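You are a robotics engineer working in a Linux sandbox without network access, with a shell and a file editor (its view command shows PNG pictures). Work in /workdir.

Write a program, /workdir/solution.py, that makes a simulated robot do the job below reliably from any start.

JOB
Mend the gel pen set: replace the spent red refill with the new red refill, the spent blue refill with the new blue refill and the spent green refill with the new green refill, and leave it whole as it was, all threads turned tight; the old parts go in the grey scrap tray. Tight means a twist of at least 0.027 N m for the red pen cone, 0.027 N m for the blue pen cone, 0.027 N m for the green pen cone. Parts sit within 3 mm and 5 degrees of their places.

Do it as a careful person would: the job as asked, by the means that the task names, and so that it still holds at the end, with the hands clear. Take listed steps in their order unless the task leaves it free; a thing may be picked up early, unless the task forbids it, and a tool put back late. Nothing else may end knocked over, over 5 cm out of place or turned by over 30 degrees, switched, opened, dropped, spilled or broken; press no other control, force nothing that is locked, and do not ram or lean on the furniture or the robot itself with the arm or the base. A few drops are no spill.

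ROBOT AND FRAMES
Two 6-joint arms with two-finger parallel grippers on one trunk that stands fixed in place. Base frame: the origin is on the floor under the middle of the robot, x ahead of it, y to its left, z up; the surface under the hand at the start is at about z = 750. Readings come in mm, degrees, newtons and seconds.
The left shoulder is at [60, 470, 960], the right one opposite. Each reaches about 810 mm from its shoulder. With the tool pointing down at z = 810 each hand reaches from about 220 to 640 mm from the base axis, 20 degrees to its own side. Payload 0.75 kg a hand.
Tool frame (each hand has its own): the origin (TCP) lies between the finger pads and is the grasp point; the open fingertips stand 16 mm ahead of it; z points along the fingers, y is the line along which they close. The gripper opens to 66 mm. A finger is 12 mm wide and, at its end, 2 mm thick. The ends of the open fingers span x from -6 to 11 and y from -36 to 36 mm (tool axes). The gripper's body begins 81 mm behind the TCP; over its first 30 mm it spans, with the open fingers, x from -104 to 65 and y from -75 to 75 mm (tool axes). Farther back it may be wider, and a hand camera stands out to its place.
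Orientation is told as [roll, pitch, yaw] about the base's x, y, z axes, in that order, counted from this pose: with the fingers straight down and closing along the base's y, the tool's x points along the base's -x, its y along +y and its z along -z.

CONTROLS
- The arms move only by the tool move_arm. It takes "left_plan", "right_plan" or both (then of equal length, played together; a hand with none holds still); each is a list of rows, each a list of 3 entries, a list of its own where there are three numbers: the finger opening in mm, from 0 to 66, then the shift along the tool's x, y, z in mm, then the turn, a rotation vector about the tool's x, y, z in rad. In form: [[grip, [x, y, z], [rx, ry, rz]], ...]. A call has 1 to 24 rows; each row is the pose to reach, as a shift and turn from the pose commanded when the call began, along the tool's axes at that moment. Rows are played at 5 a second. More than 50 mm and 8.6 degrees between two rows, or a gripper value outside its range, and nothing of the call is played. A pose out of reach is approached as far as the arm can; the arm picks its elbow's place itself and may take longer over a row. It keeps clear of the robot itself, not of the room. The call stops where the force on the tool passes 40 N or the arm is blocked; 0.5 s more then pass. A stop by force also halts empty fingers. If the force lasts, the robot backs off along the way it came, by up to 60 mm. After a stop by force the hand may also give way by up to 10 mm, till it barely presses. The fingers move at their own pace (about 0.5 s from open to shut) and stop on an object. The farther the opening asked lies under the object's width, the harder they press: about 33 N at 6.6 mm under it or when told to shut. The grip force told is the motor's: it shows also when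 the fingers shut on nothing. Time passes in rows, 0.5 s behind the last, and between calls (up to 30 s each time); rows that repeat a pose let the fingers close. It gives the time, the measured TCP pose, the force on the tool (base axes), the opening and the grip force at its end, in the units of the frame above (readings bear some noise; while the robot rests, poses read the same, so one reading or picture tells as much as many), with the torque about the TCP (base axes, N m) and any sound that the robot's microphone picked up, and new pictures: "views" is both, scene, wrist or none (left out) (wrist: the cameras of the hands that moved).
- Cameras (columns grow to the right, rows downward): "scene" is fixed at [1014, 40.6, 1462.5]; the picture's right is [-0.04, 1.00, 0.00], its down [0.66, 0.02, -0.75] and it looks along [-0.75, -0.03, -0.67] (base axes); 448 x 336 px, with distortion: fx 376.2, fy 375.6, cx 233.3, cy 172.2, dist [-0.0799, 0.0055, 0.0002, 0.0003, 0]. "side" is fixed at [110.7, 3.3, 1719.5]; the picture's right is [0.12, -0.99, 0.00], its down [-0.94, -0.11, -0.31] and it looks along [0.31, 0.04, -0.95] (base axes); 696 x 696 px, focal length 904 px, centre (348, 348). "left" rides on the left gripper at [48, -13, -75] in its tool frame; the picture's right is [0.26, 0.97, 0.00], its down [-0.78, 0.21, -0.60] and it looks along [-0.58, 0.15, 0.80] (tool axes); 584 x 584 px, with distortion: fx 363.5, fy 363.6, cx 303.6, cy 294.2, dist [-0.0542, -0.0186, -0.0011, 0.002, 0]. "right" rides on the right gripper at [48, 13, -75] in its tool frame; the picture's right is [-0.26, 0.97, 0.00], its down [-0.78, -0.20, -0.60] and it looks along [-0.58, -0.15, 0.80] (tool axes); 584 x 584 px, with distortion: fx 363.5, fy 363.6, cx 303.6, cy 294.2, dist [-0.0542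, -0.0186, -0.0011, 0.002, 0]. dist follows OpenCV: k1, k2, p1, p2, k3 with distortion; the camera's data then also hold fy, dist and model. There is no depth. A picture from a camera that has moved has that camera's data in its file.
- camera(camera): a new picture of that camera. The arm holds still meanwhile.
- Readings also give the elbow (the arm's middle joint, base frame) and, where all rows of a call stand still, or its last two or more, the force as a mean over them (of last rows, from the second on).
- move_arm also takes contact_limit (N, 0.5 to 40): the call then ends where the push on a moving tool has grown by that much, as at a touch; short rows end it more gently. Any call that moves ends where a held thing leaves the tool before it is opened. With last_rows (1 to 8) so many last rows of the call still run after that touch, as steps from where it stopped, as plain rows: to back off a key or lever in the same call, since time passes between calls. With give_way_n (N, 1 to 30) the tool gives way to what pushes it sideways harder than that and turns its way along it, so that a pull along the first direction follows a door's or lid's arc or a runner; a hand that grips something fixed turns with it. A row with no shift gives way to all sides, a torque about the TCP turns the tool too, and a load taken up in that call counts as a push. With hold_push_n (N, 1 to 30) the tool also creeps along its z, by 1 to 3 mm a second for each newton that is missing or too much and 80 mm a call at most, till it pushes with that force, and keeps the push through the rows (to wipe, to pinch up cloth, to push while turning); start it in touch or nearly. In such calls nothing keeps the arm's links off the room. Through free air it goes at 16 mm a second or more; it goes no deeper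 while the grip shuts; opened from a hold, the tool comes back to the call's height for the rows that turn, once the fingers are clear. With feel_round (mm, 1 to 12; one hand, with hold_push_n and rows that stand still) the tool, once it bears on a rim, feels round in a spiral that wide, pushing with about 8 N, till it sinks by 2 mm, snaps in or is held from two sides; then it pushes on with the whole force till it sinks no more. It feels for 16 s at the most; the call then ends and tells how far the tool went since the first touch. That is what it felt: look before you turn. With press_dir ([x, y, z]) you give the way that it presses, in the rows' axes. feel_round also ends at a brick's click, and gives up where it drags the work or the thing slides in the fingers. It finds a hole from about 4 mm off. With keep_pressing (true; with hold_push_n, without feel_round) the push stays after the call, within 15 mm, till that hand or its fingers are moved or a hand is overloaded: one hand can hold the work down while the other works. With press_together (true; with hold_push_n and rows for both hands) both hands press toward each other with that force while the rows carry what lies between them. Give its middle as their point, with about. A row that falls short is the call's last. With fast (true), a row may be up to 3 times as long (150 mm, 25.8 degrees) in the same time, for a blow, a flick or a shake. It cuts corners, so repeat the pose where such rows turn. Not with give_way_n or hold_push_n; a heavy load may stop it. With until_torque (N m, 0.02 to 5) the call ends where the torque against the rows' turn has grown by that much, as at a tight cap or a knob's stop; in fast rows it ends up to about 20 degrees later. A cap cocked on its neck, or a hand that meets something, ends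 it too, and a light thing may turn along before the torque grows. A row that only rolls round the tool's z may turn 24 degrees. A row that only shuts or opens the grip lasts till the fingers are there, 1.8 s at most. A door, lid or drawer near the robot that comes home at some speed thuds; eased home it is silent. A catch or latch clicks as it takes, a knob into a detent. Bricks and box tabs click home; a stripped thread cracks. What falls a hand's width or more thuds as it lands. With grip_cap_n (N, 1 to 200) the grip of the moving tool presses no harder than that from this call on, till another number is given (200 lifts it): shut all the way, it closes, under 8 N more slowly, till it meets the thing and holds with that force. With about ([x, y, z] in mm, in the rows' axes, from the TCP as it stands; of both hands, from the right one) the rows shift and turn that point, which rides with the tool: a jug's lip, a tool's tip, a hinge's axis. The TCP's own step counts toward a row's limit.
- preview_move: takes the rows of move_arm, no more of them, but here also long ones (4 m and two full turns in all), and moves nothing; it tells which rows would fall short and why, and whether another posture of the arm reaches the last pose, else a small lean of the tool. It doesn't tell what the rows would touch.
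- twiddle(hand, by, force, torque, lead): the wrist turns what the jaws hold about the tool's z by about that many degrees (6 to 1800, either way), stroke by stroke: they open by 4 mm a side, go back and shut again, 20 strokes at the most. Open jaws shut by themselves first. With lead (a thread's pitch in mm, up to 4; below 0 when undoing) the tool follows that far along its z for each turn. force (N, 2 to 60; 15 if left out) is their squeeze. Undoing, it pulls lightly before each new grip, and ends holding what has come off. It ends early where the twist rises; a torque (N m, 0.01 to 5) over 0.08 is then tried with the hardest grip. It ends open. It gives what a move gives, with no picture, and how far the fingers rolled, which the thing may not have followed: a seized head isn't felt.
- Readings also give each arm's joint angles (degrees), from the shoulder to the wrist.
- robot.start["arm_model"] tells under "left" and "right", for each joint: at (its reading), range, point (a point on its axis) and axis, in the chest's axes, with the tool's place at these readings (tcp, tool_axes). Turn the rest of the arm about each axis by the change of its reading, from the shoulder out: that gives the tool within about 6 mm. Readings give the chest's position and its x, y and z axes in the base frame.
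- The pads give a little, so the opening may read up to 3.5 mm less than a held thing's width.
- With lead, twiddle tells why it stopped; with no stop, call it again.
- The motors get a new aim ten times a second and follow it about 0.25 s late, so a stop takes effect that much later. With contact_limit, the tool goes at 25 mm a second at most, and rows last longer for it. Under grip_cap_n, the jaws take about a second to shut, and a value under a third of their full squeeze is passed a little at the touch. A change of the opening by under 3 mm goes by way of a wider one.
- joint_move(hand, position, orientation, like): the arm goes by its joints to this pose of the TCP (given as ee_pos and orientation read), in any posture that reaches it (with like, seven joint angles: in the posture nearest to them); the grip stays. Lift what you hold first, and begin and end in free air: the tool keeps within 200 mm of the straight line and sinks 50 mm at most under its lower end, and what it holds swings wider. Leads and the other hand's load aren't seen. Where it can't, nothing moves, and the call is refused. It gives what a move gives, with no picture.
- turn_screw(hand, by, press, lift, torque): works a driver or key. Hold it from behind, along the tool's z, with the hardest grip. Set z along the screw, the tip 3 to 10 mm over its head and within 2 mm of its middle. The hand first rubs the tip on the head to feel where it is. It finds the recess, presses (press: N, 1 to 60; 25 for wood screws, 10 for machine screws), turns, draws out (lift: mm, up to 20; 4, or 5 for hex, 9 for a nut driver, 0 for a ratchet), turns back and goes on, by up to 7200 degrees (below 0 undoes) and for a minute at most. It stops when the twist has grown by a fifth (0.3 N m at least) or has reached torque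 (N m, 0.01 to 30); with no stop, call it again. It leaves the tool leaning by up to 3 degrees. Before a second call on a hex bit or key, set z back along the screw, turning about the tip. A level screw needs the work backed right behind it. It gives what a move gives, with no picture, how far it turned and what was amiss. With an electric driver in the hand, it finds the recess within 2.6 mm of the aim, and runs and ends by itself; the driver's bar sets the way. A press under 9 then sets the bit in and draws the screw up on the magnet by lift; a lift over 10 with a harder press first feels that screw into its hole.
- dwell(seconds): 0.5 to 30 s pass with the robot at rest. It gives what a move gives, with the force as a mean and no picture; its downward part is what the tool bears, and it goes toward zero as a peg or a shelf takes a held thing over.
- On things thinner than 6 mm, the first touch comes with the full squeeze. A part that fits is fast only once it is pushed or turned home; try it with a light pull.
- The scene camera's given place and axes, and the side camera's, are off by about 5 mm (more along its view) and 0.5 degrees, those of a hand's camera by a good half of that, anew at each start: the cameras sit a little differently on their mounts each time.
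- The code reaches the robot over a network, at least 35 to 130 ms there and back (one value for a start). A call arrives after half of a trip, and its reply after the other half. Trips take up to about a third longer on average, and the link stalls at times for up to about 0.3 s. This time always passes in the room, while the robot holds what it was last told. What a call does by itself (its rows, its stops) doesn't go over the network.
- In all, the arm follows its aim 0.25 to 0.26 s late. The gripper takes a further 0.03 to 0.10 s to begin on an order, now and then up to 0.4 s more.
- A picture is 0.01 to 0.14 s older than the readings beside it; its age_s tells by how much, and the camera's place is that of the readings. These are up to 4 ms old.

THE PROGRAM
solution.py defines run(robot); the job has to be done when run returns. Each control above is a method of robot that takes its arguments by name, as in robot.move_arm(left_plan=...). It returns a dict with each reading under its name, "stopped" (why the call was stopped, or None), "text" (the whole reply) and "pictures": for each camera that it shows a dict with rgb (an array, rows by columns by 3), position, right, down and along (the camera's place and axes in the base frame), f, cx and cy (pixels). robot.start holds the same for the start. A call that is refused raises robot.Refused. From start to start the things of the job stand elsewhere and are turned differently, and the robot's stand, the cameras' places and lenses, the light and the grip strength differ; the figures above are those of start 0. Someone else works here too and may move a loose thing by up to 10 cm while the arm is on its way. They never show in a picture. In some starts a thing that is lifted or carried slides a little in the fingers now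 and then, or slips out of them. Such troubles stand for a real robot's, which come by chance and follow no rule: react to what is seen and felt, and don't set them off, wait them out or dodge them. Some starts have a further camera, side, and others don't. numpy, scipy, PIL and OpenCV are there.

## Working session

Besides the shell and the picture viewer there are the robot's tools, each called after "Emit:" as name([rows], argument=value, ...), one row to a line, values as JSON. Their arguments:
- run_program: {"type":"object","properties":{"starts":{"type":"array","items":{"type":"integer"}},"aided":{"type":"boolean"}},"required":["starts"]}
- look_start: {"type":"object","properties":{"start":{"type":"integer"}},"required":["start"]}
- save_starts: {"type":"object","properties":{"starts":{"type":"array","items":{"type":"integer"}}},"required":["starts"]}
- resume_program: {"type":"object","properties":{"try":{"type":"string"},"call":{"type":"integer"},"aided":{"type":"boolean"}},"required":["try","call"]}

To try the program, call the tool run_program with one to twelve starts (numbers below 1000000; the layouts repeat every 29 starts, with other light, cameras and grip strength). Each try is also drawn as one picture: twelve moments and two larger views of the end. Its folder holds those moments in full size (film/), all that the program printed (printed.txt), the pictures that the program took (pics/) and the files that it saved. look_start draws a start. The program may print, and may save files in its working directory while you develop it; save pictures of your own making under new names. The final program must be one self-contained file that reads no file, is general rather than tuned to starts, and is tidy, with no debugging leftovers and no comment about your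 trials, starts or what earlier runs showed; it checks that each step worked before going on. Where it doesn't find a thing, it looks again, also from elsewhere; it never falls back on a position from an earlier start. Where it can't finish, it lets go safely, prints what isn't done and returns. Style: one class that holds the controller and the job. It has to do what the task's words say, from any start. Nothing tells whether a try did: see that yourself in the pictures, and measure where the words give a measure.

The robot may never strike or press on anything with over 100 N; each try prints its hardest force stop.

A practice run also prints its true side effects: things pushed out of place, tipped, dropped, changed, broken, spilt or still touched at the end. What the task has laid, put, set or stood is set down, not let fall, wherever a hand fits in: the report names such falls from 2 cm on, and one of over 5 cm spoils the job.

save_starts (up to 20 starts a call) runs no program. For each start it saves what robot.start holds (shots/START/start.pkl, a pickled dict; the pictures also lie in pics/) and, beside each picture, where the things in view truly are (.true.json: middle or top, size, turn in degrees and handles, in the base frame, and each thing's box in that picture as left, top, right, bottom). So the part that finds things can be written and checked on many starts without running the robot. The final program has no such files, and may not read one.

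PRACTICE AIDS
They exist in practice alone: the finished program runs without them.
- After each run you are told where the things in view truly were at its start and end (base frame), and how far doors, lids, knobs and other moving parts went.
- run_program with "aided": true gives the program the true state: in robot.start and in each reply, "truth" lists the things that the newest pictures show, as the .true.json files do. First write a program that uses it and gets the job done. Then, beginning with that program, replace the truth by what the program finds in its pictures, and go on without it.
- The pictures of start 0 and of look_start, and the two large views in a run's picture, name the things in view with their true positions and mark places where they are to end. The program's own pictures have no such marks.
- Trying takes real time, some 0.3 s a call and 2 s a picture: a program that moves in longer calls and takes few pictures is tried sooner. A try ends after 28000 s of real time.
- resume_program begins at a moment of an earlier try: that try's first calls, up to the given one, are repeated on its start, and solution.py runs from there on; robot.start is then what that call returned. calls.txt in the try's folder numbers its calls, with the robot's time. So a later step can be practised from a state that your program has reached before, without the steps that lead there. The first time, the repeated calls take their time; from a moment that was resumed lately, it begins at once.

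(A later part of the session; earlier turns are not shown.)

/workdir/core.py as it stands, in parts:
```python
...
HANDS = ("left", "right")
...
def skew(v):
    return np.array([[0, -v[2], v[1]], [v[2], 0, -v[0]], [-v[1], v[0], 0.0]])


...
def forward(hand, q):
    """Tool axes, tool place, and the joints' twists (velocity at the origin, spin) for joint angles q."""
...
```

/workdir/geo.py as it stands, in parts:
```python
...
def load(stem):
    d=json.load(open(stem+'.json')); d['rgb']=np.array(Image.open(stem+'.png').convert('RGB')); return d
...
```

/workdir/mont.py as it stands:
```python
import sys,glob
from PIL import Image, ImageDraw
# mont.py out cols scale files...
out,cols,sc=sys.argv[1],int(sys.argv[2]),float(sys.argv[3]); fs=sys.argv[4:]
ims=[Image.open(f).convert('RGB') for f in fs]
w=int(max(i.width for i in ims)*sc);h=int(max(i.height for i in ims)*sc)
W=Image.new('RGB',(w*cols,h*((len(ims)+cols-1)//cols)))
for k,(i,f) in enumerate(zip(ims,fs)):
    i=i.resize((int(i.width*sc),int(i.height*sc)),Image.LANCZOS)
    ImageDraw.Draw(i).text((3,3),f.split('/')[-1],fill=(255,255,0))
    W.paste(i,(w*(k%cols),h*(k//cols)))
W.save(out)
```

Emit:
run_program(starts=[0,3,7], aided=true)

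```text
start 0: the program ran to its end; ended at 80 s after 63 calls; force stops 0; side effects: none; picture: runs/018_start0/film.png
truly, at the start (base frame, mm): red pen barrel middle [460.0, 100.0, 827.0], turned -90.0 degrees; new red refill middle [400.0, 200.0, 823.0], turned -90.0 degrees; blue pen barrel middle [460.0, 30.0, 827.0], turned -90.0 degrees; new blue refill middle [400.0, 300.0, 823.0], turned -90.0 degrees; green pen barrel middle [460.0, -40.0, 827.0], turned -90.0 degrees; new green refill middle [400.0, 250.0, 823.0], turned -90.0 degrees; red pen cone middle [460.0, 100.0, 890.0], turned -90.0 degrees; red pen cap middle [460.0, 99.0, 897.0], turned -90.0 degrees; blue pen cone middle [460.0, 30.0, 890.0], turned -90.0 degrees; blue pen cap middle [460.0, 29.0, 897.0], turned -90.0 degrees; green pen cone middle [460.0, -40.0, 890.0], turned -90.0 degrees; green pen cap middle [460.0, -41.0, 897.0], turned -90.0 degrees; spent red refill middle [460.0, 100.0, 839.0], turned -90.0 degrees; spent blue refill middle [460.0, 30.0, 839.0], turned -90.0 degrees; spent green refill middle [460.0, -40.0, 839.0], turned -90.0 degrees; grey scrap tray top [390.0, -205.0, 763.0], turned -90.0 degrees
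truly, at the end (base frame, mm): red pen barrel middle [460.0, 100.0, 827.0], turned -90.0 degrees; new red refill middle [400.0, 200.0, 823.0], turned -90.0 degrees; blue pen barrel middle [460.0, 30.0, 827.0], turned -90.0 degrees; new blue refill middle [400.0, 300.0, 823.0], turned -90.0 degrees; green pen barrel middle [460.0, -40.0, 827.0], turned -90.0 degrees; new green refill middle [400.0, 250.0, 823.0], turned -90.0 degrees; red pen cone middle [460.0, 100.0, 890.0], turned -90.0 degrees; red pen cap middle [460.0, 99.0, 897.0], turned -90.0 degrees; blue pen cone middle [460.0, 30.0, 890.0], turned -90.0 degrees; blue pen cap middle [460.0, 29.0, 897.0], turned -90.0 degrees; green pen cone middle [460.0, -40.0, 890.0], turned -90.0 degrees; green pen cap middle [460.0, -41.0, 897.0], turned -90.0 degrees; spent red refill middle [460.0, 100.0, 839.0], turned -90.0 degrees; spent blue refill middle [460.0, 30.0, 839.0], turned -90.0 degrees; spent green refill middle [460.0, -40.0, 839.0], turned -90.0 degrees; grey scrap tray top [390.0, -205.0, 763.0], turned -90.0 degrees
 0.0, 0.0], [0.0, 1.0, 0.0], [0.0, 0.0, 1.0]]", 't': 80.0, 'left_ee_pos': [329.9, 130.3, 943.9], 'left_orientation': [-0.8, 0.3, 92.4], 'left_force': [-3.2, 3.3, -1.7], 'left_ft_torque': [0.12, 0.19, 0.02], 'left_width': 30.1, 'left_grip_force': 0.1, 'left_joint angles': [51.7, 16.8, 0.0, 89.9, -0.5, 72.5, 144.3], 'left_elbow': [149.4, 357.3, 1229.8], 'right_ee_pos': [332.1, -32.9, 902.1], 'right_orientation': [-7.2, -81.9, 51.8], 'right_force': [-1.2, -3.2, -1.7], 'right_ft_torque': [0.2, -0.11, -0.12], 'right_width': 30.0, 'right_grip_force': 0.1, 'right_joint angles': [66.3, 27.5, 0.0, 125.8, -154.2, 57.5, 167.6], 'right_elbow': [137.8, -295.1, 1198.4], "left joints allow a turn about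 the tool's z of": [320.0, -30.0], "right joints allow a turn about the tool's z of": [0.0, -340.0], 'chest position': [0.1, -0.1, 960.0], 'chest axes': [[1.0, 0.0, 0.0], [0.0, 1.0, 0.0], [0.0, 0.0, 1.0]]}
{'stopped': None, 'text': 't: 78.3\nleft_ee_pos: [330.2, 129.3, 946.7]\nleft_orientation: [-0.7, 0.5, 92.0]\nleft_force: [-2.6, 3.1, -1.0]\nleft_mean force: [-2.87, 3.36, -1.17]\nleft_ft_torque: [-0.04, -0.12, -0.01]\nleft_width: 30.1\nleft_grip_force: 0.0\nleft_joint angles: [51.6, 16.8, 0.0, 89.3, -0.2, 73.0, 143.7]\nleft_elbow: [149.4, 357.3, 1229.8]\nright_ee_pos: [329.3, -29.9, 901.7]\nright_orientation: [-5.4, -81.9, 50.5]\nright_force: [1.8, 5.3, -4.8]\nright_mean force: [2.13, 5.77, -4.97]\nright_ft_torque: [-0.14, 0.18, -0.01]\nright_width: 30.0\nright_grip_force: 0.0\nright_joint angles: [66.7, 27.7, 0.0, 125.6, -154.4, 57.4, 167.9]\nright_elbow: [134.7, -294.6, 1197.8]\nchest position: [0.1, -0.1, 960.0]\nchest axes: [[1.0, 0.0, 0.0], [0.0, 1.0, 0.0], [0.0, 0.0, 1.0]]', 't': 78.3, 'left_ee_pos': [330.2, 129.3, 946.7], 'left_orientation': [-0.7, 0.5, 92.0], 'left_force': [-2.6, 3.1, -1.0], 'left_mean force': [-2.87, 3.36, -1.17], 'left_ft_torque': [-0.04, -0.12, -0.01], 'left_width': 30.1, 'left_grip_force': 0.0, 'left_joint angles': [51.6, 16.8, 0.0, 89.3, -0.2, 73.0, 143.7], 'left_elbow': [149.4, 357.3, 1229.8], 'right_ee_pos': [329.3, -29.9, 901.7], 'right_orientation': [-5.4, -81.9, 50.5], 'right_force': [1.8, 5.3, -4.8], 'right_mean force': [2.13, 5.77, -4.97], 'right_ft_torque': [-0.14, 0.18, -0.01], 'right_width': 30.0, 'right_grip_force': 0.0, 'right_joint angles': [66.7, 27.7, 0.0, 125.6, -154.4, 57.4, 167.9], 'right_elbow': [134.7, -294.6, 1197.8], 'chest position': [0.1, -0.1, 960.0], 'chest axes': [[1.0, 0.0, 0.0], [0.0, 1.0, 0.0], [0.0, 0.0, 1.0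]]}

start 3: the program ran to its end; ended at 79 s after 63 calls; force stops 0; side effects: none; picture: runs/018_start3/film.png
truly, at the start (base frame, mm): red pen barrel middle [460.0, 100.0, 827.0], turned -90.0 degrees; new red refill middle [400.0, 200.0, 823.0], turned -90.0 degrees; blue pen barrel middle [460.0, 30.0, 827.0], turned -90.0 degrees; new blue refill middle [400.0, 300.0, 823.0], turned -90.0 degrees; green pen barrel middle [460.0, -40.0, 827.0], turned -90.0 degrees; new green refill middle [400.0, 250.0, 823.0], turned -90.0 degrees; red pen cone middle [460.0, 100.0, 890.0], turned -90.0 degrees; red pen cap middle [460.0, 99.0, 897.0], turned -90.0 degrees; blue pen cone middle [460.0, 30.0, 890.0], turned -90.0 degrees; blue pen cap middle [460.0, 28.0, 897.0], turned -90.0 degrees; green pen cone middle [460.0, -40.0, 890.0], turned -90.0 degrees; green pen cap middle [460.0, -41.0, 897.0], turned -90.0 degrees; spent red refill middle [460.0, 100.0, 839.0], turned -90.0 degrees; spent green refill middle [460.0, -40.0, 839.0], turned -90.0 degrees; grey scrap tray top [390.0, -205.0, 763.0], turned -90.0 degrees; pen stand middle [460.0, 30.0, 781.0], turned -90.0 degrees
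truly, at the end (base frame, mm): red pen barrel middle [460.0, 100.0, 827.0], turned -90.0 degrees; new red refill middle [400.0, 200.0, 823.0], turned -90.0 degrees; blue pen barrel middle [460.0, 30.0, 827.0], turned -90.0 degrees; new blue refill middle [400.0, 300.0, 823.0], turned -90.0 degrees; green pen barrel middle [460.0, -40.0, 827.0], turned -90.0 degrees; new green refill middle [400.0, 250.0, 823.0], turned -90.0 degrees; red pen cone middle [460.0, 100.0, 890.0], turned -90.0 degrees; red pen cap middle [460.0, 99.0, 897.0], turned -90.0 degrees; blue pen cone middle [460.0, 30.0, 890.0], turned -90.0 degrees; blue pen cap middle [460.0, 28.0, 897.0], turned -90.0 degrees; green pen cone middle [460.0, -40.0, 890.0], turned -90.0 degrees; green pen cap middle [460.0, -41.0, 897.0], turned -90.0 degrees; spent red refill middle [460.0, 100.0, 839.0], turned -90.0 degrees; spent blue refill middle [460.0, 30.0, 839.0], turned -90.0 degrees; spent green refill middle [460.0, -40.0, 839.0], turned -90.0 degrees; grey scrap tray top [390.0, -205.0, 763.0], turned -90.0 degrees
 [[1.0, 0.0, 0.0], [0.0, 1.0, 0.0], [0.0, 0.0, 1.0]]", 't': 79.0, 'left_ee_pos': [331.4, 130.6, 944.5], 'left_orientation': [-0.2, 0.1, 92.1], 'left_force': [-4.2, 5.5, -1.8], 'left_ft_torque': [0.07, 0.13, 0.07], 'left_width': 30.1, 'left_grip_force': 0.2, 'left_joint angles': [51.4, 17.3, 0.0, 89.1, -0.1, 73.4, 143.5], 'left_elbow': [152.8, 354.0, 1228.4], 'right_ee_pos': [331.8, -33.3, 901.7], 'right_orientation': [-2.8, -81.3, 47.7], 'right_force': [-0.8, -1.1, -4.9], 'right_ft_torque': [0.14, -0.12, -0.1], 'right_width': 29.8, 'right_grip_force': 0.0, 'right_joint angles': [66.1, 27.2, 0.0, 126.0, -154.7, 56.6, 168.3], 'right_elbow': [137.4, -298.1, 1198.9], "left joints allow a turn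 about the tool's z of": [310.0, -30.0], "right joints allow a turn about the tool's z of": [0.0, -340.0], 'chest position': [-0.1, -0.1, 959.7], 'chest axes': [[1.0, 0.0, 0.0], [0.0, 1.0, 0.0], [0.0, 0.0, 1.0]]}
{'stopped': None, 'text': 't: 77.4\nleft_ee_pos: [330.6, 129.4, 946.9]\nleft_orientation: [0.1, 0.3, 91.5]\nleft_force: [-5.0, 4.2, -1.2]\nleft_mean force: [-4.07, 4.65, -1.58]\nleft_ft_torque: [-0.1, -0.21, 0.04]\nleft_width: 30.1\nleft_grip_force: 0.1\nleft_joint angles: [51.4, 17.3, 0.0, 88.7, 0.4, 73.9, 142.8]\nleft_elbow: [152.8, 354.0, 1228.4]\nright_ee_pos: [329.1, -29.7, 902.8]\nright_orientation: [-0.8, -81.6, 46.5]\nright_force: [1.2, 4.8, -5.8]\nright_mean force: [1.39, 5.13, -5.87]\nright_ft_torque: [0.02, 0.02, -0.04]\nright_width: 29.8\nright_grip_force: 0.1\nright_joint angles: [66.4, 27.3, 0.0, 125.7, -155.2, 56.6, 168.7]\nright_elbow: [135.8, -298.7, 1199.1]\nchest position: [-0.1, -0.1, 959.7]\nchest axes: [[1.0, 0.0, 0.0], [0.0, 1.0, 0.0], [0.0, 0.0, 1.0]]', 't': 77.4, 'left_ee_pos': [330.6, 129.4, 946.9], 'left_orientation': [0.1, 0.3, 91.5], 'left_force': [-5.0, 4.2, -1.2], 'left_mean force': [-4.07, 4.65, -1.58], 'left_ft_torque': [-0.1, -0.21, 0.04], 'left_width': 30.1, 'left_grip_force': 0.1, 'left_joint angles': [51.4, 17.3, 0.0, 88.7, 0.4, 73.9, 142.8], 'left_elbow': [152.8, 354.0, 1228.4], 'right_ee_pos': [329.1, -29.7, 902.8], 'right_orientation': [-0.8, -81.6, 46.5], 'right_force': [1.2, 4.8, -5.8], 'right_mean force': [1.39, 5.13, -5.87], 'right_ft_torque': [0.02, 0.02, -0.04], 'right_width': 29.8, 'right_grip_force': 0.1, 'right_joint angles': [66.4, 27.3, 0.0, 125.7, -155.2, 56.6, 168.7], 'right_elbow': [135.8, -298.7, 1199.1], 'chest position': [-0.1, -0.1, 959.7], 'chest axes': [[1.0, 0.0, 0.0], [0.0, 1.0, 0.0], [0.0, 0.0, 1.0]]}

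start 7: the program ran to its end; ended at 76 s after 63 calls; force stops 0; side effects: none; picture: runs/018_start7/film.png
truly, at the start (base frame, mm): red pen barrel middle [460.0, 100.0, 827.0], turned -90.0 degrees; new red refill middle [400.0, 200.0, 823.0], turned -90.0 degrees; blue pen barrel middle [460.0, 30.0, 827.0], turned -90.0 degrees; new blue refill middle [400.0, 300.0, 823.0], turned -90.0 degrees; green pen barrel middle [460.0, -40.0, 827.0], turned -90.0 degrees; new green refill middle [400.0, 250.0, 823.0], turned -90.0 degrees; red pen cone middle [460.0, 100.0, 890.0], turned -90.0 degrees; red pen cap middle [460.0, 99.0, 897.0], turned -90.0 degrees; blue pen cap middle [460.0, 28.0, 897.0], turned -90.0 degrees; green pen cone middle [460.0, -40.0, 890.0], turned -90.0 degrees; green pen cap middle [460.0, -41.0, 897.0], turned -90.0 degrees; spent red refill middle [460.0, 100.0, 839.0], turned -90.0 degrees; spent green refill middle [460.0, -40.0, 839.0], turned -90.0 degrees; grey scrap tray top [390.0, -205.0, 763.0], turned -90.0 degrees; gel pen work board middle [400.0, 30.0, 774.0], turned -90.0 degrees; pen stand middle [460.0, 30.0, 781.0], turned -90.0 degrees
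truly, at the end (base frame, mm): red pen barrel middle [460.0, 100.0, 827.0], turned -90.0 degrees; new red refill middle [400.0, 200.0, 823.0], turned -90.0 degrees; blue pen barrel middle [460.0, 30.0, 827.0], turned -90.0 degrees; new blue refill middle [400.0, 300.0, 823.0], turned -90.0 degrees; green pen barrel middle [460.0, -40.0, 827.0], turned -90.0 degrees; new green refill middle [400.0, 250.0, 823.0], turned -90.0 degrees; red pen cone middle [460.0, 100.0, 890.0], turned -90.0 degrees; red pen cap middle [460.0, 99.0, 897.0], turned -90.0 degrees; blue pen cone middle [460.0, 30.0, 890.0], turned -90.0 degrees; blue pen cap middle [460.0, 28.0, 897.0], turned -90.0 degrees; green pen cone middle [460.0, -40.0, 890.0], turned -90.0 degrees; green pen cap middle [460.0, -41.0, 897.0], turned -90.0 degrees; spent red refill middle [460.0, 100.0, 839.0], turned -90.0 degrees; spent blue refill middle [460.0, 30.0, 839.0], turned -90.0 degrees; spent green refill middle [460.0, -40.0, 839.0], turned -90.0 degrees; grey scrap tray top [390.0, -205.0, 763.0], turned -90.0 degrees
 [[1.0, 0.0, 0.0], [0.0, 1.0, 0.0], [0.0, 0.0, 1.0]]", 't': 76.1, 'left_ee_pos': [328.3, 131.7, 944.0], 'left_orientation': [-0.4, 0.3, 92.4], 'left_force': [-3.9, 3.8, -1.5], 'left_ft_torque': [0.1, 0.13, 0.06], 'left_width': 29.9, 'left_grip_force': 0.0, 'left_joint angles': [51.7, 16.7, 0.0, 90.2, -0.1, 72.7, 144.0], 'left_elbow': [148.5, 360.2, 1229.0], 'right_ee_pos': [332.6, -32.6, 900.7], 'right_orientation': [-4.8, -81.5, 49.6], 'right_force': [-0.3, -1.8, -2.6], 'right_ft_torque': [0.12, -0.11, -0.08], 'right_width': 30.0, 'right_grip_force': 0.1, 'right_joint angles': [66.1, 27.7, 0.0, 125.7, -154.5, 57.0, 168.0], 'right_elbow': [138.6, -293.5, 1198.8], "left joints allow a turn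 about the tool's z of": [320.0, -30.0], "right joints allow a turn about the tool's z of": [0.0, -340.0], 'chest position': [0.2, 0.1, 960.0], 'chest axes': [[1.0, 0.0, 0.0], [0.0, 1.0, 0.0], [0.0, 0.0, 1.0]]}
{'stopped': None, 'text': 't: 74.6\nleft_ee_pos: [327.3, 131.4, 944.5]\nleft_orientation: [0.0, 0.3, 91.9]\nleft_force: [-2.7, 3.3, -1.5]\nleft_mean force: [-3.01, 3.35, -2.09]\nleft_ft_torque: [-0.08, -0.16, -0.02]\nleft_width: 29.9\nleft_grip_force: 0.1\nleft_joint angles: [51.6, 16.7, 0.0, 90.0, 0.2, 73.0, 143.4]\nleft_elbow: [151.1, 357.4, 1230.4]\nright_ee_pos: [330.0, -30.3, 900.7]\nright_orientation: [-4.6, -81.6, 49.8]\nright_force: [2.1, 4.4, -5.3]\nright_mean force: [1.84, 4.81, -5.57]\nright_ft_torque: [0.08, -0.01, -0.06]\nright_width: 30.0\nright_grip_force: 0.0\nright_joint angles: [66.4, 27.7, 0.0, 125.6, -154.6, 57.1, 168.1]\nright_elbow: [139.0, -293.1, 1198.9]\nchest position: [0.2, 0.1, 960.0]\nchest axes: [[1.0, 0.0, 0.0], [0.0, 1.0, 0.0], [0.0, 0.0, 1.0]]', 't': 74.6, 'left_ee_pos': [327.3, 131.4, 944.5], 'left_orientation': [0.0, 0.3, 91.9], 'left_force': [-2.7, 3.3, -1.5], 'left_mean force': [-3.01, 3.35, -2.09], 'left_ft_torque': [-0.08, -0.16, -0.02], 'left_width': 29.9, 'left_grip_force': 0.1, 'left_joint angles': [51.6, 16.7, 0.0, 90.0, 0.2, 73.0, 143.4], 'left_elbow': [151.1, 357.4, 1230.4], 'right_ee_pos': [330.0, -30.3, 900.7], 'right_orientation': [-4.6, -81.6, 49.8], 'right_force': [2.1, 4.4, -5.3], 'right_mean force': [1.84, 4.81, -5.57], 'right_ft_torque': [0.08, -0.01, -0.06], 'right_width': 30.0, 'right_grip_force': 0.0, 'right_joint angles': [66.4, 27.7, 0.0, 125.6, -154.6, 57.1, 168.1], 'right_elbow': [139.0, -293.1, 1198.9], 'chest position': [0.2, 0.1, 960.0], 'chest axes': [[1.0, 0.0, 0.0], [0.0, 1.0, 0.0], [0.0, 0.0, 1.0]]}
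```

```bash
cd /workdir; cat > fr.py <<'EOF'
import pickle,numpy as np
from core import *
np.set_printoptions(precision=2,suppress=True,linewidth=200)
def tau(h,r,q):
    R,p,T=forward(h,q); F=np.array(r.get(h+'_mean force',r[h+'_force'])); M=np.array(r[h+'_ft_torque'])
    return -(T[:3]-skew(p)@T[3:]).T@F/1000-T[3:].T@M
for st in (0,3,7):
    rec=pickle.load(open(f'runs/018_start{st}/rec.pkl','rb'))
    for h in HANDS:
        lag=np.degrees([a[h][0]-a[h][1] for _,r,a in rec]); q=np.degrees([a[h][1] for _,r,a in rec]); T=np.array([tau(h,r,a[h][1]) for _,r,a in rec])
        print('start',st,h)
        for j in range(6):
            k,c=np.polyfit(lag[:,j],T[:,j],1); res=(T[:,j]-k*lag[:,j]-c)
            st_=[i for i in range(1,len(rec)) if rec[i][0]=='step']
            d=np.array([q[i,j]-q[i-1,j] for i in st_]); L=lag[st_,j]
            up=L[d>0.15]; dn=L[d<-0.15]
            dw=[i for i in range(1,len(rec)-2) if rec[i][0]=='step' and rec[i+1][0]=='dwell']
            cr=np.array([q[i+2,j]-q[i,j] for i in dw]); l0=lag[dw,j]
            kk,cc=np.polyfit(l0,cr,1)
            print(f' q{j+1} K {k:6.3f} centre {-c/k:5.2f} res {res.std()/k:.2f}deg | up {up.mean():.2f}±{up.std():.2f} n{len(up)} down {dn.mean():.2f}±{dn.std():.2f} n{len(dn)} | creep/2s {kk:.2f}*(lag-{-cc/kk:.2f}) res {(cr-kk*l0-cc).std():.3f}')
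EOF
python3 fr.py 2>&1 | grep -v Warn
```

```text
start 0 left
 q1 K  0.542 centre  0.06 res 0.30deg | up 0.21±0.07 n8 down -0.09±0.05 n8 | creep/2s 0.12*(lag--0.00) res 0.022
 q2 K  0.475 centre  0.46 res 1.41deg | up 0.40±0.05 n3 down -1.06±0.10 n4 | creep/2s 0.08*(lag--0.13) res 0.031
 q3 K  4.946 centre  0.08 res 0.22deg | up 0.39±0.14 n10 down -0.24±0.13 n9 | creep/2s 0.24*(lag-0.21) res 0.054
 q4 K  0.247 centre -0.21 res 0.41deg | up -0.10±0.14 n14 down -0.37±0.16 n12 | creep/2s 0.20*(lag--0.23) res 0.043
 q5 K  1.150 centre -0.16 res 1.03deg | up 0.21±0.20 n9 down -0.25±0.15 n13 | creep/2s 0.13*(lag--0.20) res 0.073
 q6 K  0.057 centre  0.22 res 0.50deg | up 0.34±0.15 n13 down -0.01±0.20 n13 | creep/2s 0.16*(lag-0.16) res 0.029
start 0 right
 q1 K  0.555 centre  0.24 res 0.76deg | up 0.24±0.08 n8 down -0.02±0.07 n7 | creep/2s 0.12*(lag-0.08) res 0.033
 q2 K  3.351 centre  0.02 res 0.13deg | up 0.48±0.08 n5 down -0.75±0.11 n6 | creep/2s 0.07*(lag--0.21) res 0.022
 q3 K  2.358 centre  0.31 res 0.32deg | up 0.51±0.16 n11 down -0.24±0.07 n8 | creep/2s 0.40*(lag-0.21) res 0.045
 q4 K -0.046 centre -0.60 res -4.83deg | up 0.00±0.18 n15 down -0.06±0.28 n11 | creep/2s 0.15*(lag-0.26) res 0.128
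 q5 K  0.867 centre -0.21 res 0.78deg | up 0.37±0.20 n11 down 0.09±0.24 n11 | creep/2s 0.44*(lag-0.13) res 0.097
 q6 K  0.073 centre  0.39 res 0.56deg | up 0.50±0.21 n10 down 0.21±0.15 n13 | creep/2s 0.22*(lag-0.25) res 0.042
start 3 left
 q1 K  0.909 centre  0.04 res 0.20deg | up 0.17±0.06 n7 down -0.20±0.05 n8 | creep/2s 0.16*(lag-0.02) res 0.019
 q2 K  0.480 centre  0.33 res 1.71deg | up 0.56±0.10 n3 down -1.12±0.03 n2 | creep/2s 0.12*(lag--0.19) res 0.035
 q3 K  5.209 centre  0.08 res 0.22deg | up 0.42±0.15 n9 down -0.15±0.12 n8 | creep/2s 0.31*(lag-0.18) res 0.035
 q4 K  0.275 centre  0.06 res 0.40deg | up 0.14±0.11 n12 down -0.17±0.15 n13 | creep/2s 0.24*(lag--0.11) res 0.037
 q5 K  1.662 centre -0.20 res 0.77deg | up 0.05±0.17 n12 down -0.28±0.16 n11 | creep/2s 0.24*(lag--0.18) res 0.036
 q6 K  0.038 centre -0.07 res 0.84deg | up 0.21±0.18 n14 down -0.21±0.13 n12 | creep/2s 0.10*(lag--0.11) res 0.071
start 3 right
 q1 K  0.090 centre  0.52 res 4.40deg | up 0.18±0.10 n6 down -0.09±0.11 n6 | creep/2s 0.20*(lag-0.03) res 0.029
 q2 K  3.369 centre  0.23 res 0.15deg | up 0.73±0.10 n4 down -0.72±0.09 n4 | creep/2s 0.12*(lag-0.12) res 0.021
 q3 K  2.197 centre  0.19 res 0.28deg | up 0.36±0.10 n10 down -0.38±0.26 n11 | creep/2s 0.25*(lag--0.06) res 0.043
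 q4 K  0.313 centre  0.07 res 0.57deg | up -0.00±0.21 n13 down -0.04±0.31 n12 | creep/2s 0.01*(lag-0.70) res 0.141
 q5 K  1.214 centre -0.18 res 0.54deg | up 0.23±0.19 n13 down 0.14±0.21 n14 | creep/2s 0.09*(lag-0.01) res 0.049
 q6 K  0.061 centre  0.02 res 0.66deg | up 0.25±0.18 n12 down 0.06±0.10 n13 | creep/2s 0.11*(lag-0.09) res 0.053
start 7 left
 q1 K  0.374 centre -0.02 res 0.45deg | up 0.18±0.06 n12 down -0.04±0.09 n10 | creep/2s 0.10*(lag-0.04) res 0.017
 q2 K  0.563 centre  0.51 res 1.29deg | up 0.60±0.04 n2 down -0.97±0.00 n2 | creep/2s 0.13*(lag-0.04) res 0.068
 q3 K  3.872 centre -0.23 res 0.31deg | up 0.18±0.11 n12 down -0.63±0.22 n11 | creep/2s 0.35*(lag--0.16) res 0.092
 q4 K  0.281 centre -0.07 res 0.32deg | up 0.10±0.11 n12 down -0.14±0.10 n12 | creep/2s 0.27*(lag--0.05) res 0.045
 q5 K  0.970 centre -0.05 res 1.22deg | up 0.25±0.18 n10 down -0.09±0.23 n15 | creep/2s 0.31*(lag-0.13) res 0.100
 q6 K  0.059 centre  0.13 res 0.54deg | up 0.19±0.08 n14 down -0.06±0.16 n16 | creep/2s 0.13*(lag--0.18) res 0.039
start 7 right
 q1 K  0.219 centre -0.14 res 1.54deg | up 0.20±0.10 n9 down -0.07±0.12 n9 | creep/2s 0.26*(lag--0.03) res 0.028
 q2 K  3.204 centre  0.08 res 0.15deg | up 0.46±0.12 n6 down -0.75±0.13 n4 | creep/2s 0.08*(lag-0.08) res 0.033
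 q3 K  2.171 centre  0.27 res 0.29deg | up 0.43±0.16 n8 down -0.35±0.11 n11 | creep/2s 0.30*(lag-0.08) res 0.042
 q4 K  0.124 centre  0.51 res 1.51deg | up -0.05±0.24 n12 down -0.08±0.32 n12 | creep/2s 0.16*(lag--0.20) res 0.094
 q5 K  0.302 centre -0.95 res 2.07deg | up 0.20±0.23 n12 down 0.13±0.21 n14 | creep/2s 0.47*(lag-0.05) res 0.120
 q6 K -0.005 centre -2.10 res -8.57deg | up 0.29±0.19 n10 down -0.07±0.16 n12 | creep/2s 0.21*(lag-0.03) res 0.102
```

```bash
cd /workdir; python3 mont.py m.png 3 0.5 runs/017_start1/fit010_left.jpg runs/017_start1/fit010_right.jpg runs/017_start1/fit014_left.jpg runs/017_start1/fit016_left.jpg runs/017_start1/fit016_right.jpg runs/017_start1/fit017_right.jpg
```

```text
(no output)
```

View /workdir/m.png

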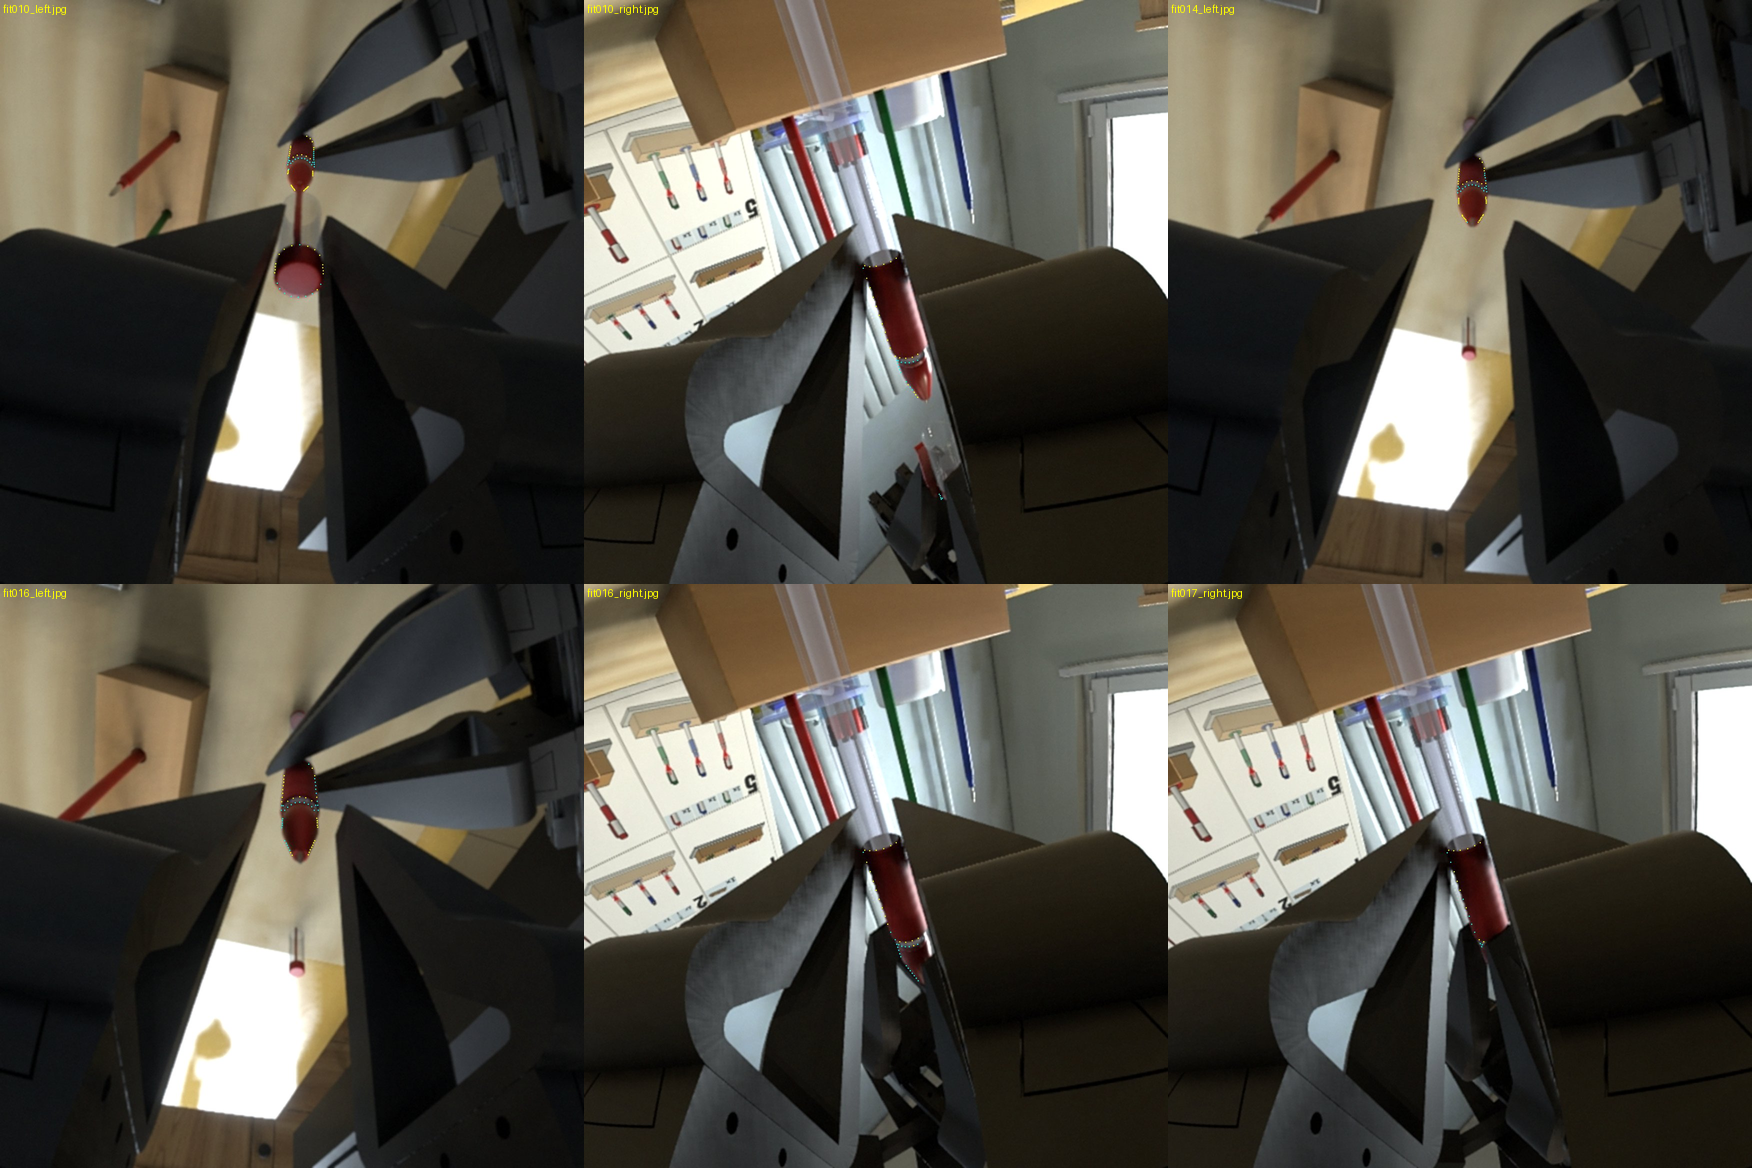

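```bash
cd /workdir; cat > tab.py <<'EOF'
import json,glob,pickle
for st in range(29):
    T={}
    for f in glob.glob(f'shots/{st}/pics/*.true.json'):
        for t in json.load(open(f))['things']: T[t['name']]=t
    g=lambda n:(lambda t:(tuple(int(v) for v in t.get('centre',t.get('top'))),int(t['yaw'])) if t else None)(T.get(n))
    s=pickle.load(open(f'shots/{st}/start.pkl','rb'))
    print(st,g('blue pen barrel'),g('new green refill'),g('grey scrap tray'),'side' in s['pictures'],[int(v) for v in s['left_ee_pos']],[int(v) for v in s['right_ee_pos']],[n for n in T if not any(k in n for k in('pen','refill','tray'))])
EOF
python3 tab.py; python3 mont.py m.png 6 0.7 $(for i in $(seq 0 23); do echo shots/$i/pics/000_scene.png; done)
```

```text
0 ((460, 30, 827), -90) ((400, 250, 823), -90) ((390, -205, 763), -90) True [365, 202, 1036] [327, -129, 1035] []
1 ((460, -70, 827), -90) ((400, 150, 823), -90) ((390, -305, 763), -90) True [336, 106, 1035] [316, -155, 1060] []
2 ((460, 80, 827), -90) ((400, 300, 823), -90) ((390, -155, 763), -90) True [289, 202, 1111] [278, -76, 1061] []
3 ((460, 30, 827), -90) ((400, 250, 823), -90) ((390, -205, 763), -90) True [317, 155, 1036] [345, -69, 1034] []
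4 ((460, 80, 827), -90) ((400, 300, 823), -90) ((390, -155, 763), -90) True [297, 191, 1135] [346, -69, 1034] []
5 ((460, 30, 827), -90) ((400, 250, 823), -90) ((390, -205, 763), -90) True [294, 197, 1128] [269, -101, 1085] []
6 ((460, 30, 827), -90) ((400, 250, 823), -90) ((390, -205, 763), -90) True [321, 143, 1035] [274, -89, 1102] []
7 ((460, 30, 827), -90) ((400, 250, 823), -90) ((390, -205, 763), -90) True [319, 150, 1035] [277, -79, 1100] []
8 ((460, 30, 827), -90) ((400, 250, 823), -90) ((390, -205, 763), -90) True [317, 154, 1035] [330, -119, 1035] []
9 ((460, -70, 827), -90) ((400, 150, 823), -90) ((390, -305, 770), -90) True [338, 98, 1035] [361, -209, 1036] []
10 ((460, 30, 827), -90) ((400, 250, 823), -90) ((390, -205, 763), -90) True [316, 156, 1036] [337, -102, 1035] []
11 ((460, 30, 827), -90) ((400, 250, 823), -90) ((390, -205, 763), -90) True [260, 127, 1098] [335, -107, 1035] []
12 ((460, 30, 827), -90) ((400, 250, 823), -90) ((390, -205, 763), -90) True [320, 146, 1035] [278, -73, 1071] []
13 ((460, 30, 827), -90) ((400, 250, 823), -90) ((390, -205, 770), -90) True [313, 163, 1035] [341, -86, 1034] []
14 ((460, -70, 827), -90) ((400, 150, 823), -90) ((390, -305, 770), -90) True [271, 99, 1093] [313, -164, 1035] []
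15 ((460, -70, 827), -90) ((400, 150, 823), -90) ((348, -63, 770), 173) True [327, 134, 1035] [260, -124, 1094] []
16 ((460, 30, 827), -90) ((400, 250, 823), -90) ((390, -205, 763), -90) True [356, 217, 1036] [339, -97, 1035] []
17 ((460, 80, 827), -90) ((400, 300, 823), -90) ((390, -155, 763), -90) True [373, 294, 1075] [286, -32, 1078] []
18 ((460, 30, 827), -90) ((400, 250, 823), -90) ((390, -205, 763), -90) True [373, 249, 1068] [272, -95, 1082] []
19 ((460, 80, 827), -90) ((400, 300, 823), -90) ((390, -155, 763), -90) True [377, 318, 1085] [349, -40, 1034] []
20 ((460, 30, 827), -90) ((400, 250, 823), -90) ((390, -205, 763), -90) True [310, 170, 1089] [335, -109, 1034] []
21 ((460, 30, 827), -90) ((400, 250, 823), -90) ((390, -205, 770), -90) True [315, 159, 1035] [337, -99, 1034] []
22 ((460, 80, 827), -90) ((400, 300, 823), -90) ((390, -155, 770), -90) True [325, 262, 1126] [343, -77, 1034] []
23 ((460, 30, 827), -90) ((400, 250, 823), -90) ((390, -205, 770), -90) True [305, 178, 1094] [275, -84, 1088] []
24 ((460, 30, 827), -90) ((400, 250, 823), -90) ((390, -205, 763), -90) True [309, 170, 1080] [271, -99, 1097] []
25 ((460, -70, 827), -90) ((400, 150, 823), -90) ((390, -305, 763), -90) True [329, 125, 1036] [296, -193, 1097] []
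26 ((460, 80, 827), -90) ((400, 300, 823), -90) ((390, -155, 770), -90) True [276, 221, 1143] [283, -57, 1086] []
27 ((460, 30, 827), -90) ((400, 250, 823), -90) ((390, -205, 763), -90) True [295, 194, 1108] [281, -62, 1084] []
28 ((460, 80, 827), -90) ((400, 300, 823), -90) ((390, -155, 763), -90) True [341, 240, 1088] [339, -93, 1034] []
```

View /workdir/m.png

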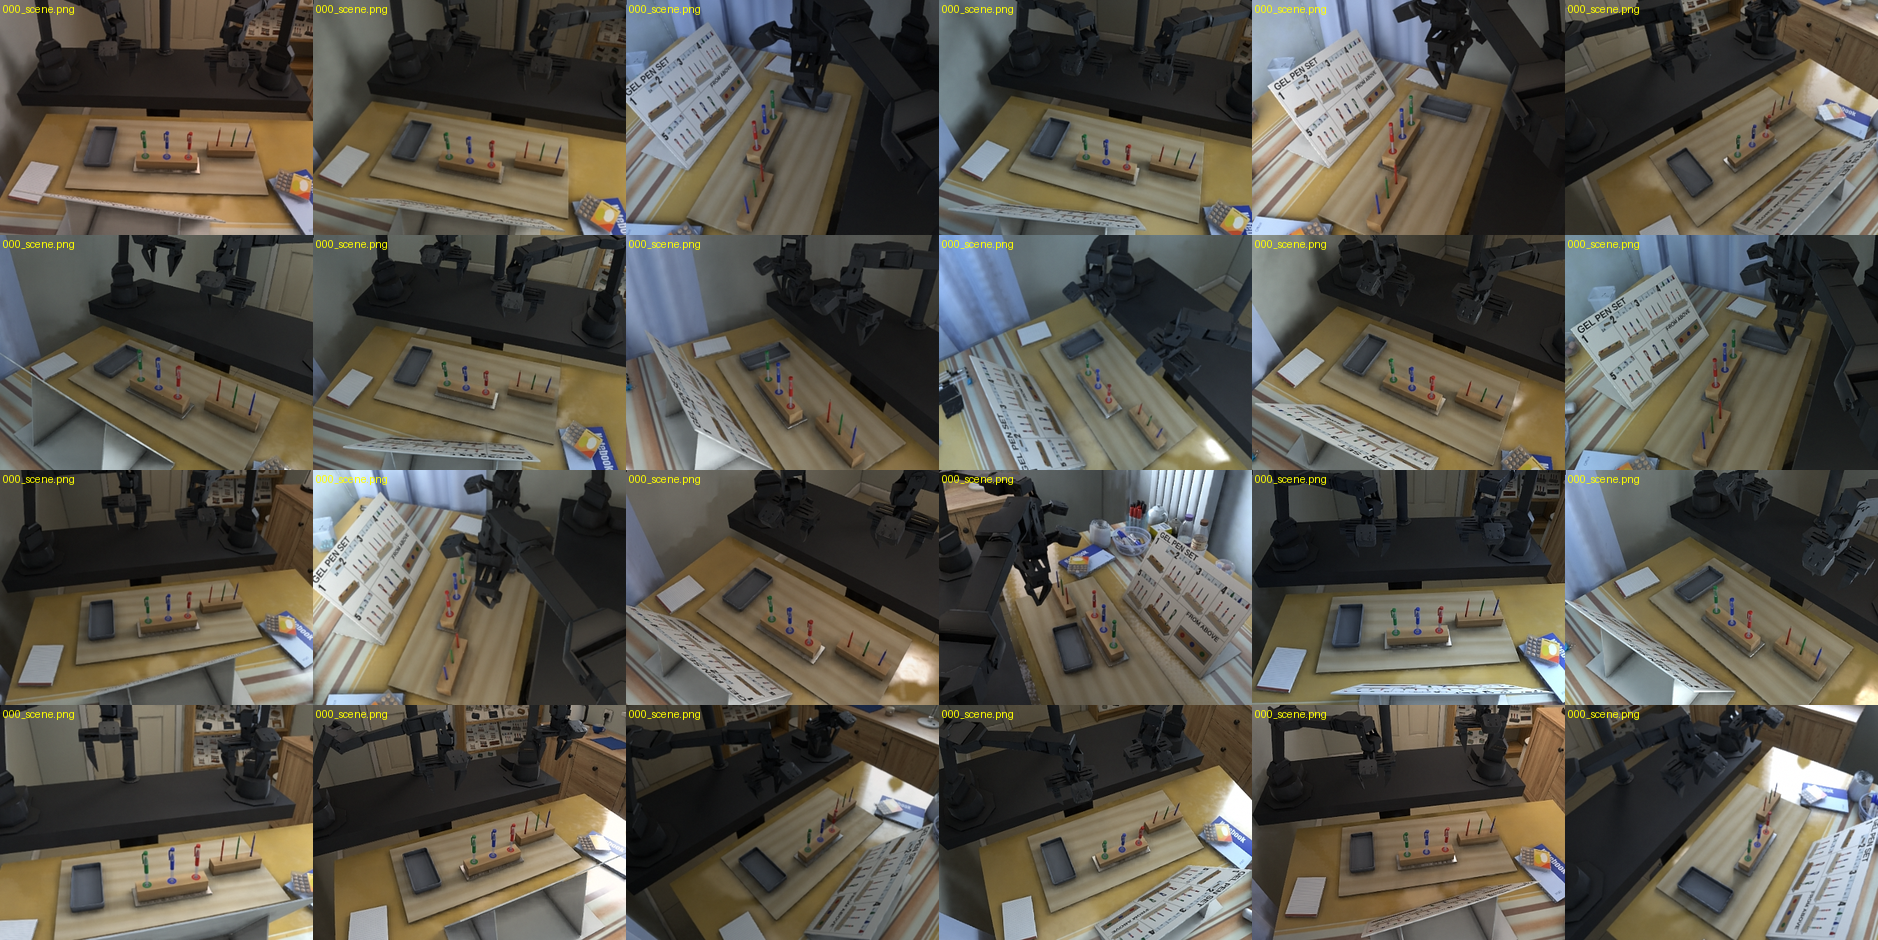

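```bash
cd /workdir; ls runs/017_start1/pics/*.png | xargs -n1 basename | tr '\n' ' '; python3 mont.py m.png 3 0.5 runs/017_start1/fit026_left.jpg runs/017_start1/fit025_left.jpg runs/017_start1/fit006_left.jpg runs/017_start1/fit012_left.jpg runs/017_start1/fit001_left.jpg runs/017_start1/fit003_right.jpg
```

```text
000_left.png 000_right.png 000_scene.png 000_side.png 002_left.png 006_right.png 010_right.png 012_right.png 022_right.png 025_left.png 026_right.png 028_left.png 032_left.png 038_left.png 039_right.png 042_left.png 043_right.png 045_left.png 047_left.png 051_left.png 057_left.png 060_left.png 063_left.png 064_right.png 067_right.png 069_left.png 070_right.png 073_right.png 075_left.png 076_right.png 079_right.png 081_left.png 082_right.png 086_left.png 087_right.png 089_left.png 093_left.png 096_left.png 100_left.png 101_right.png 103_left.png 110_left.png 111_right.png 121_left.png 123_left.png 125_left.png 127_left.png 128_right.png 
```

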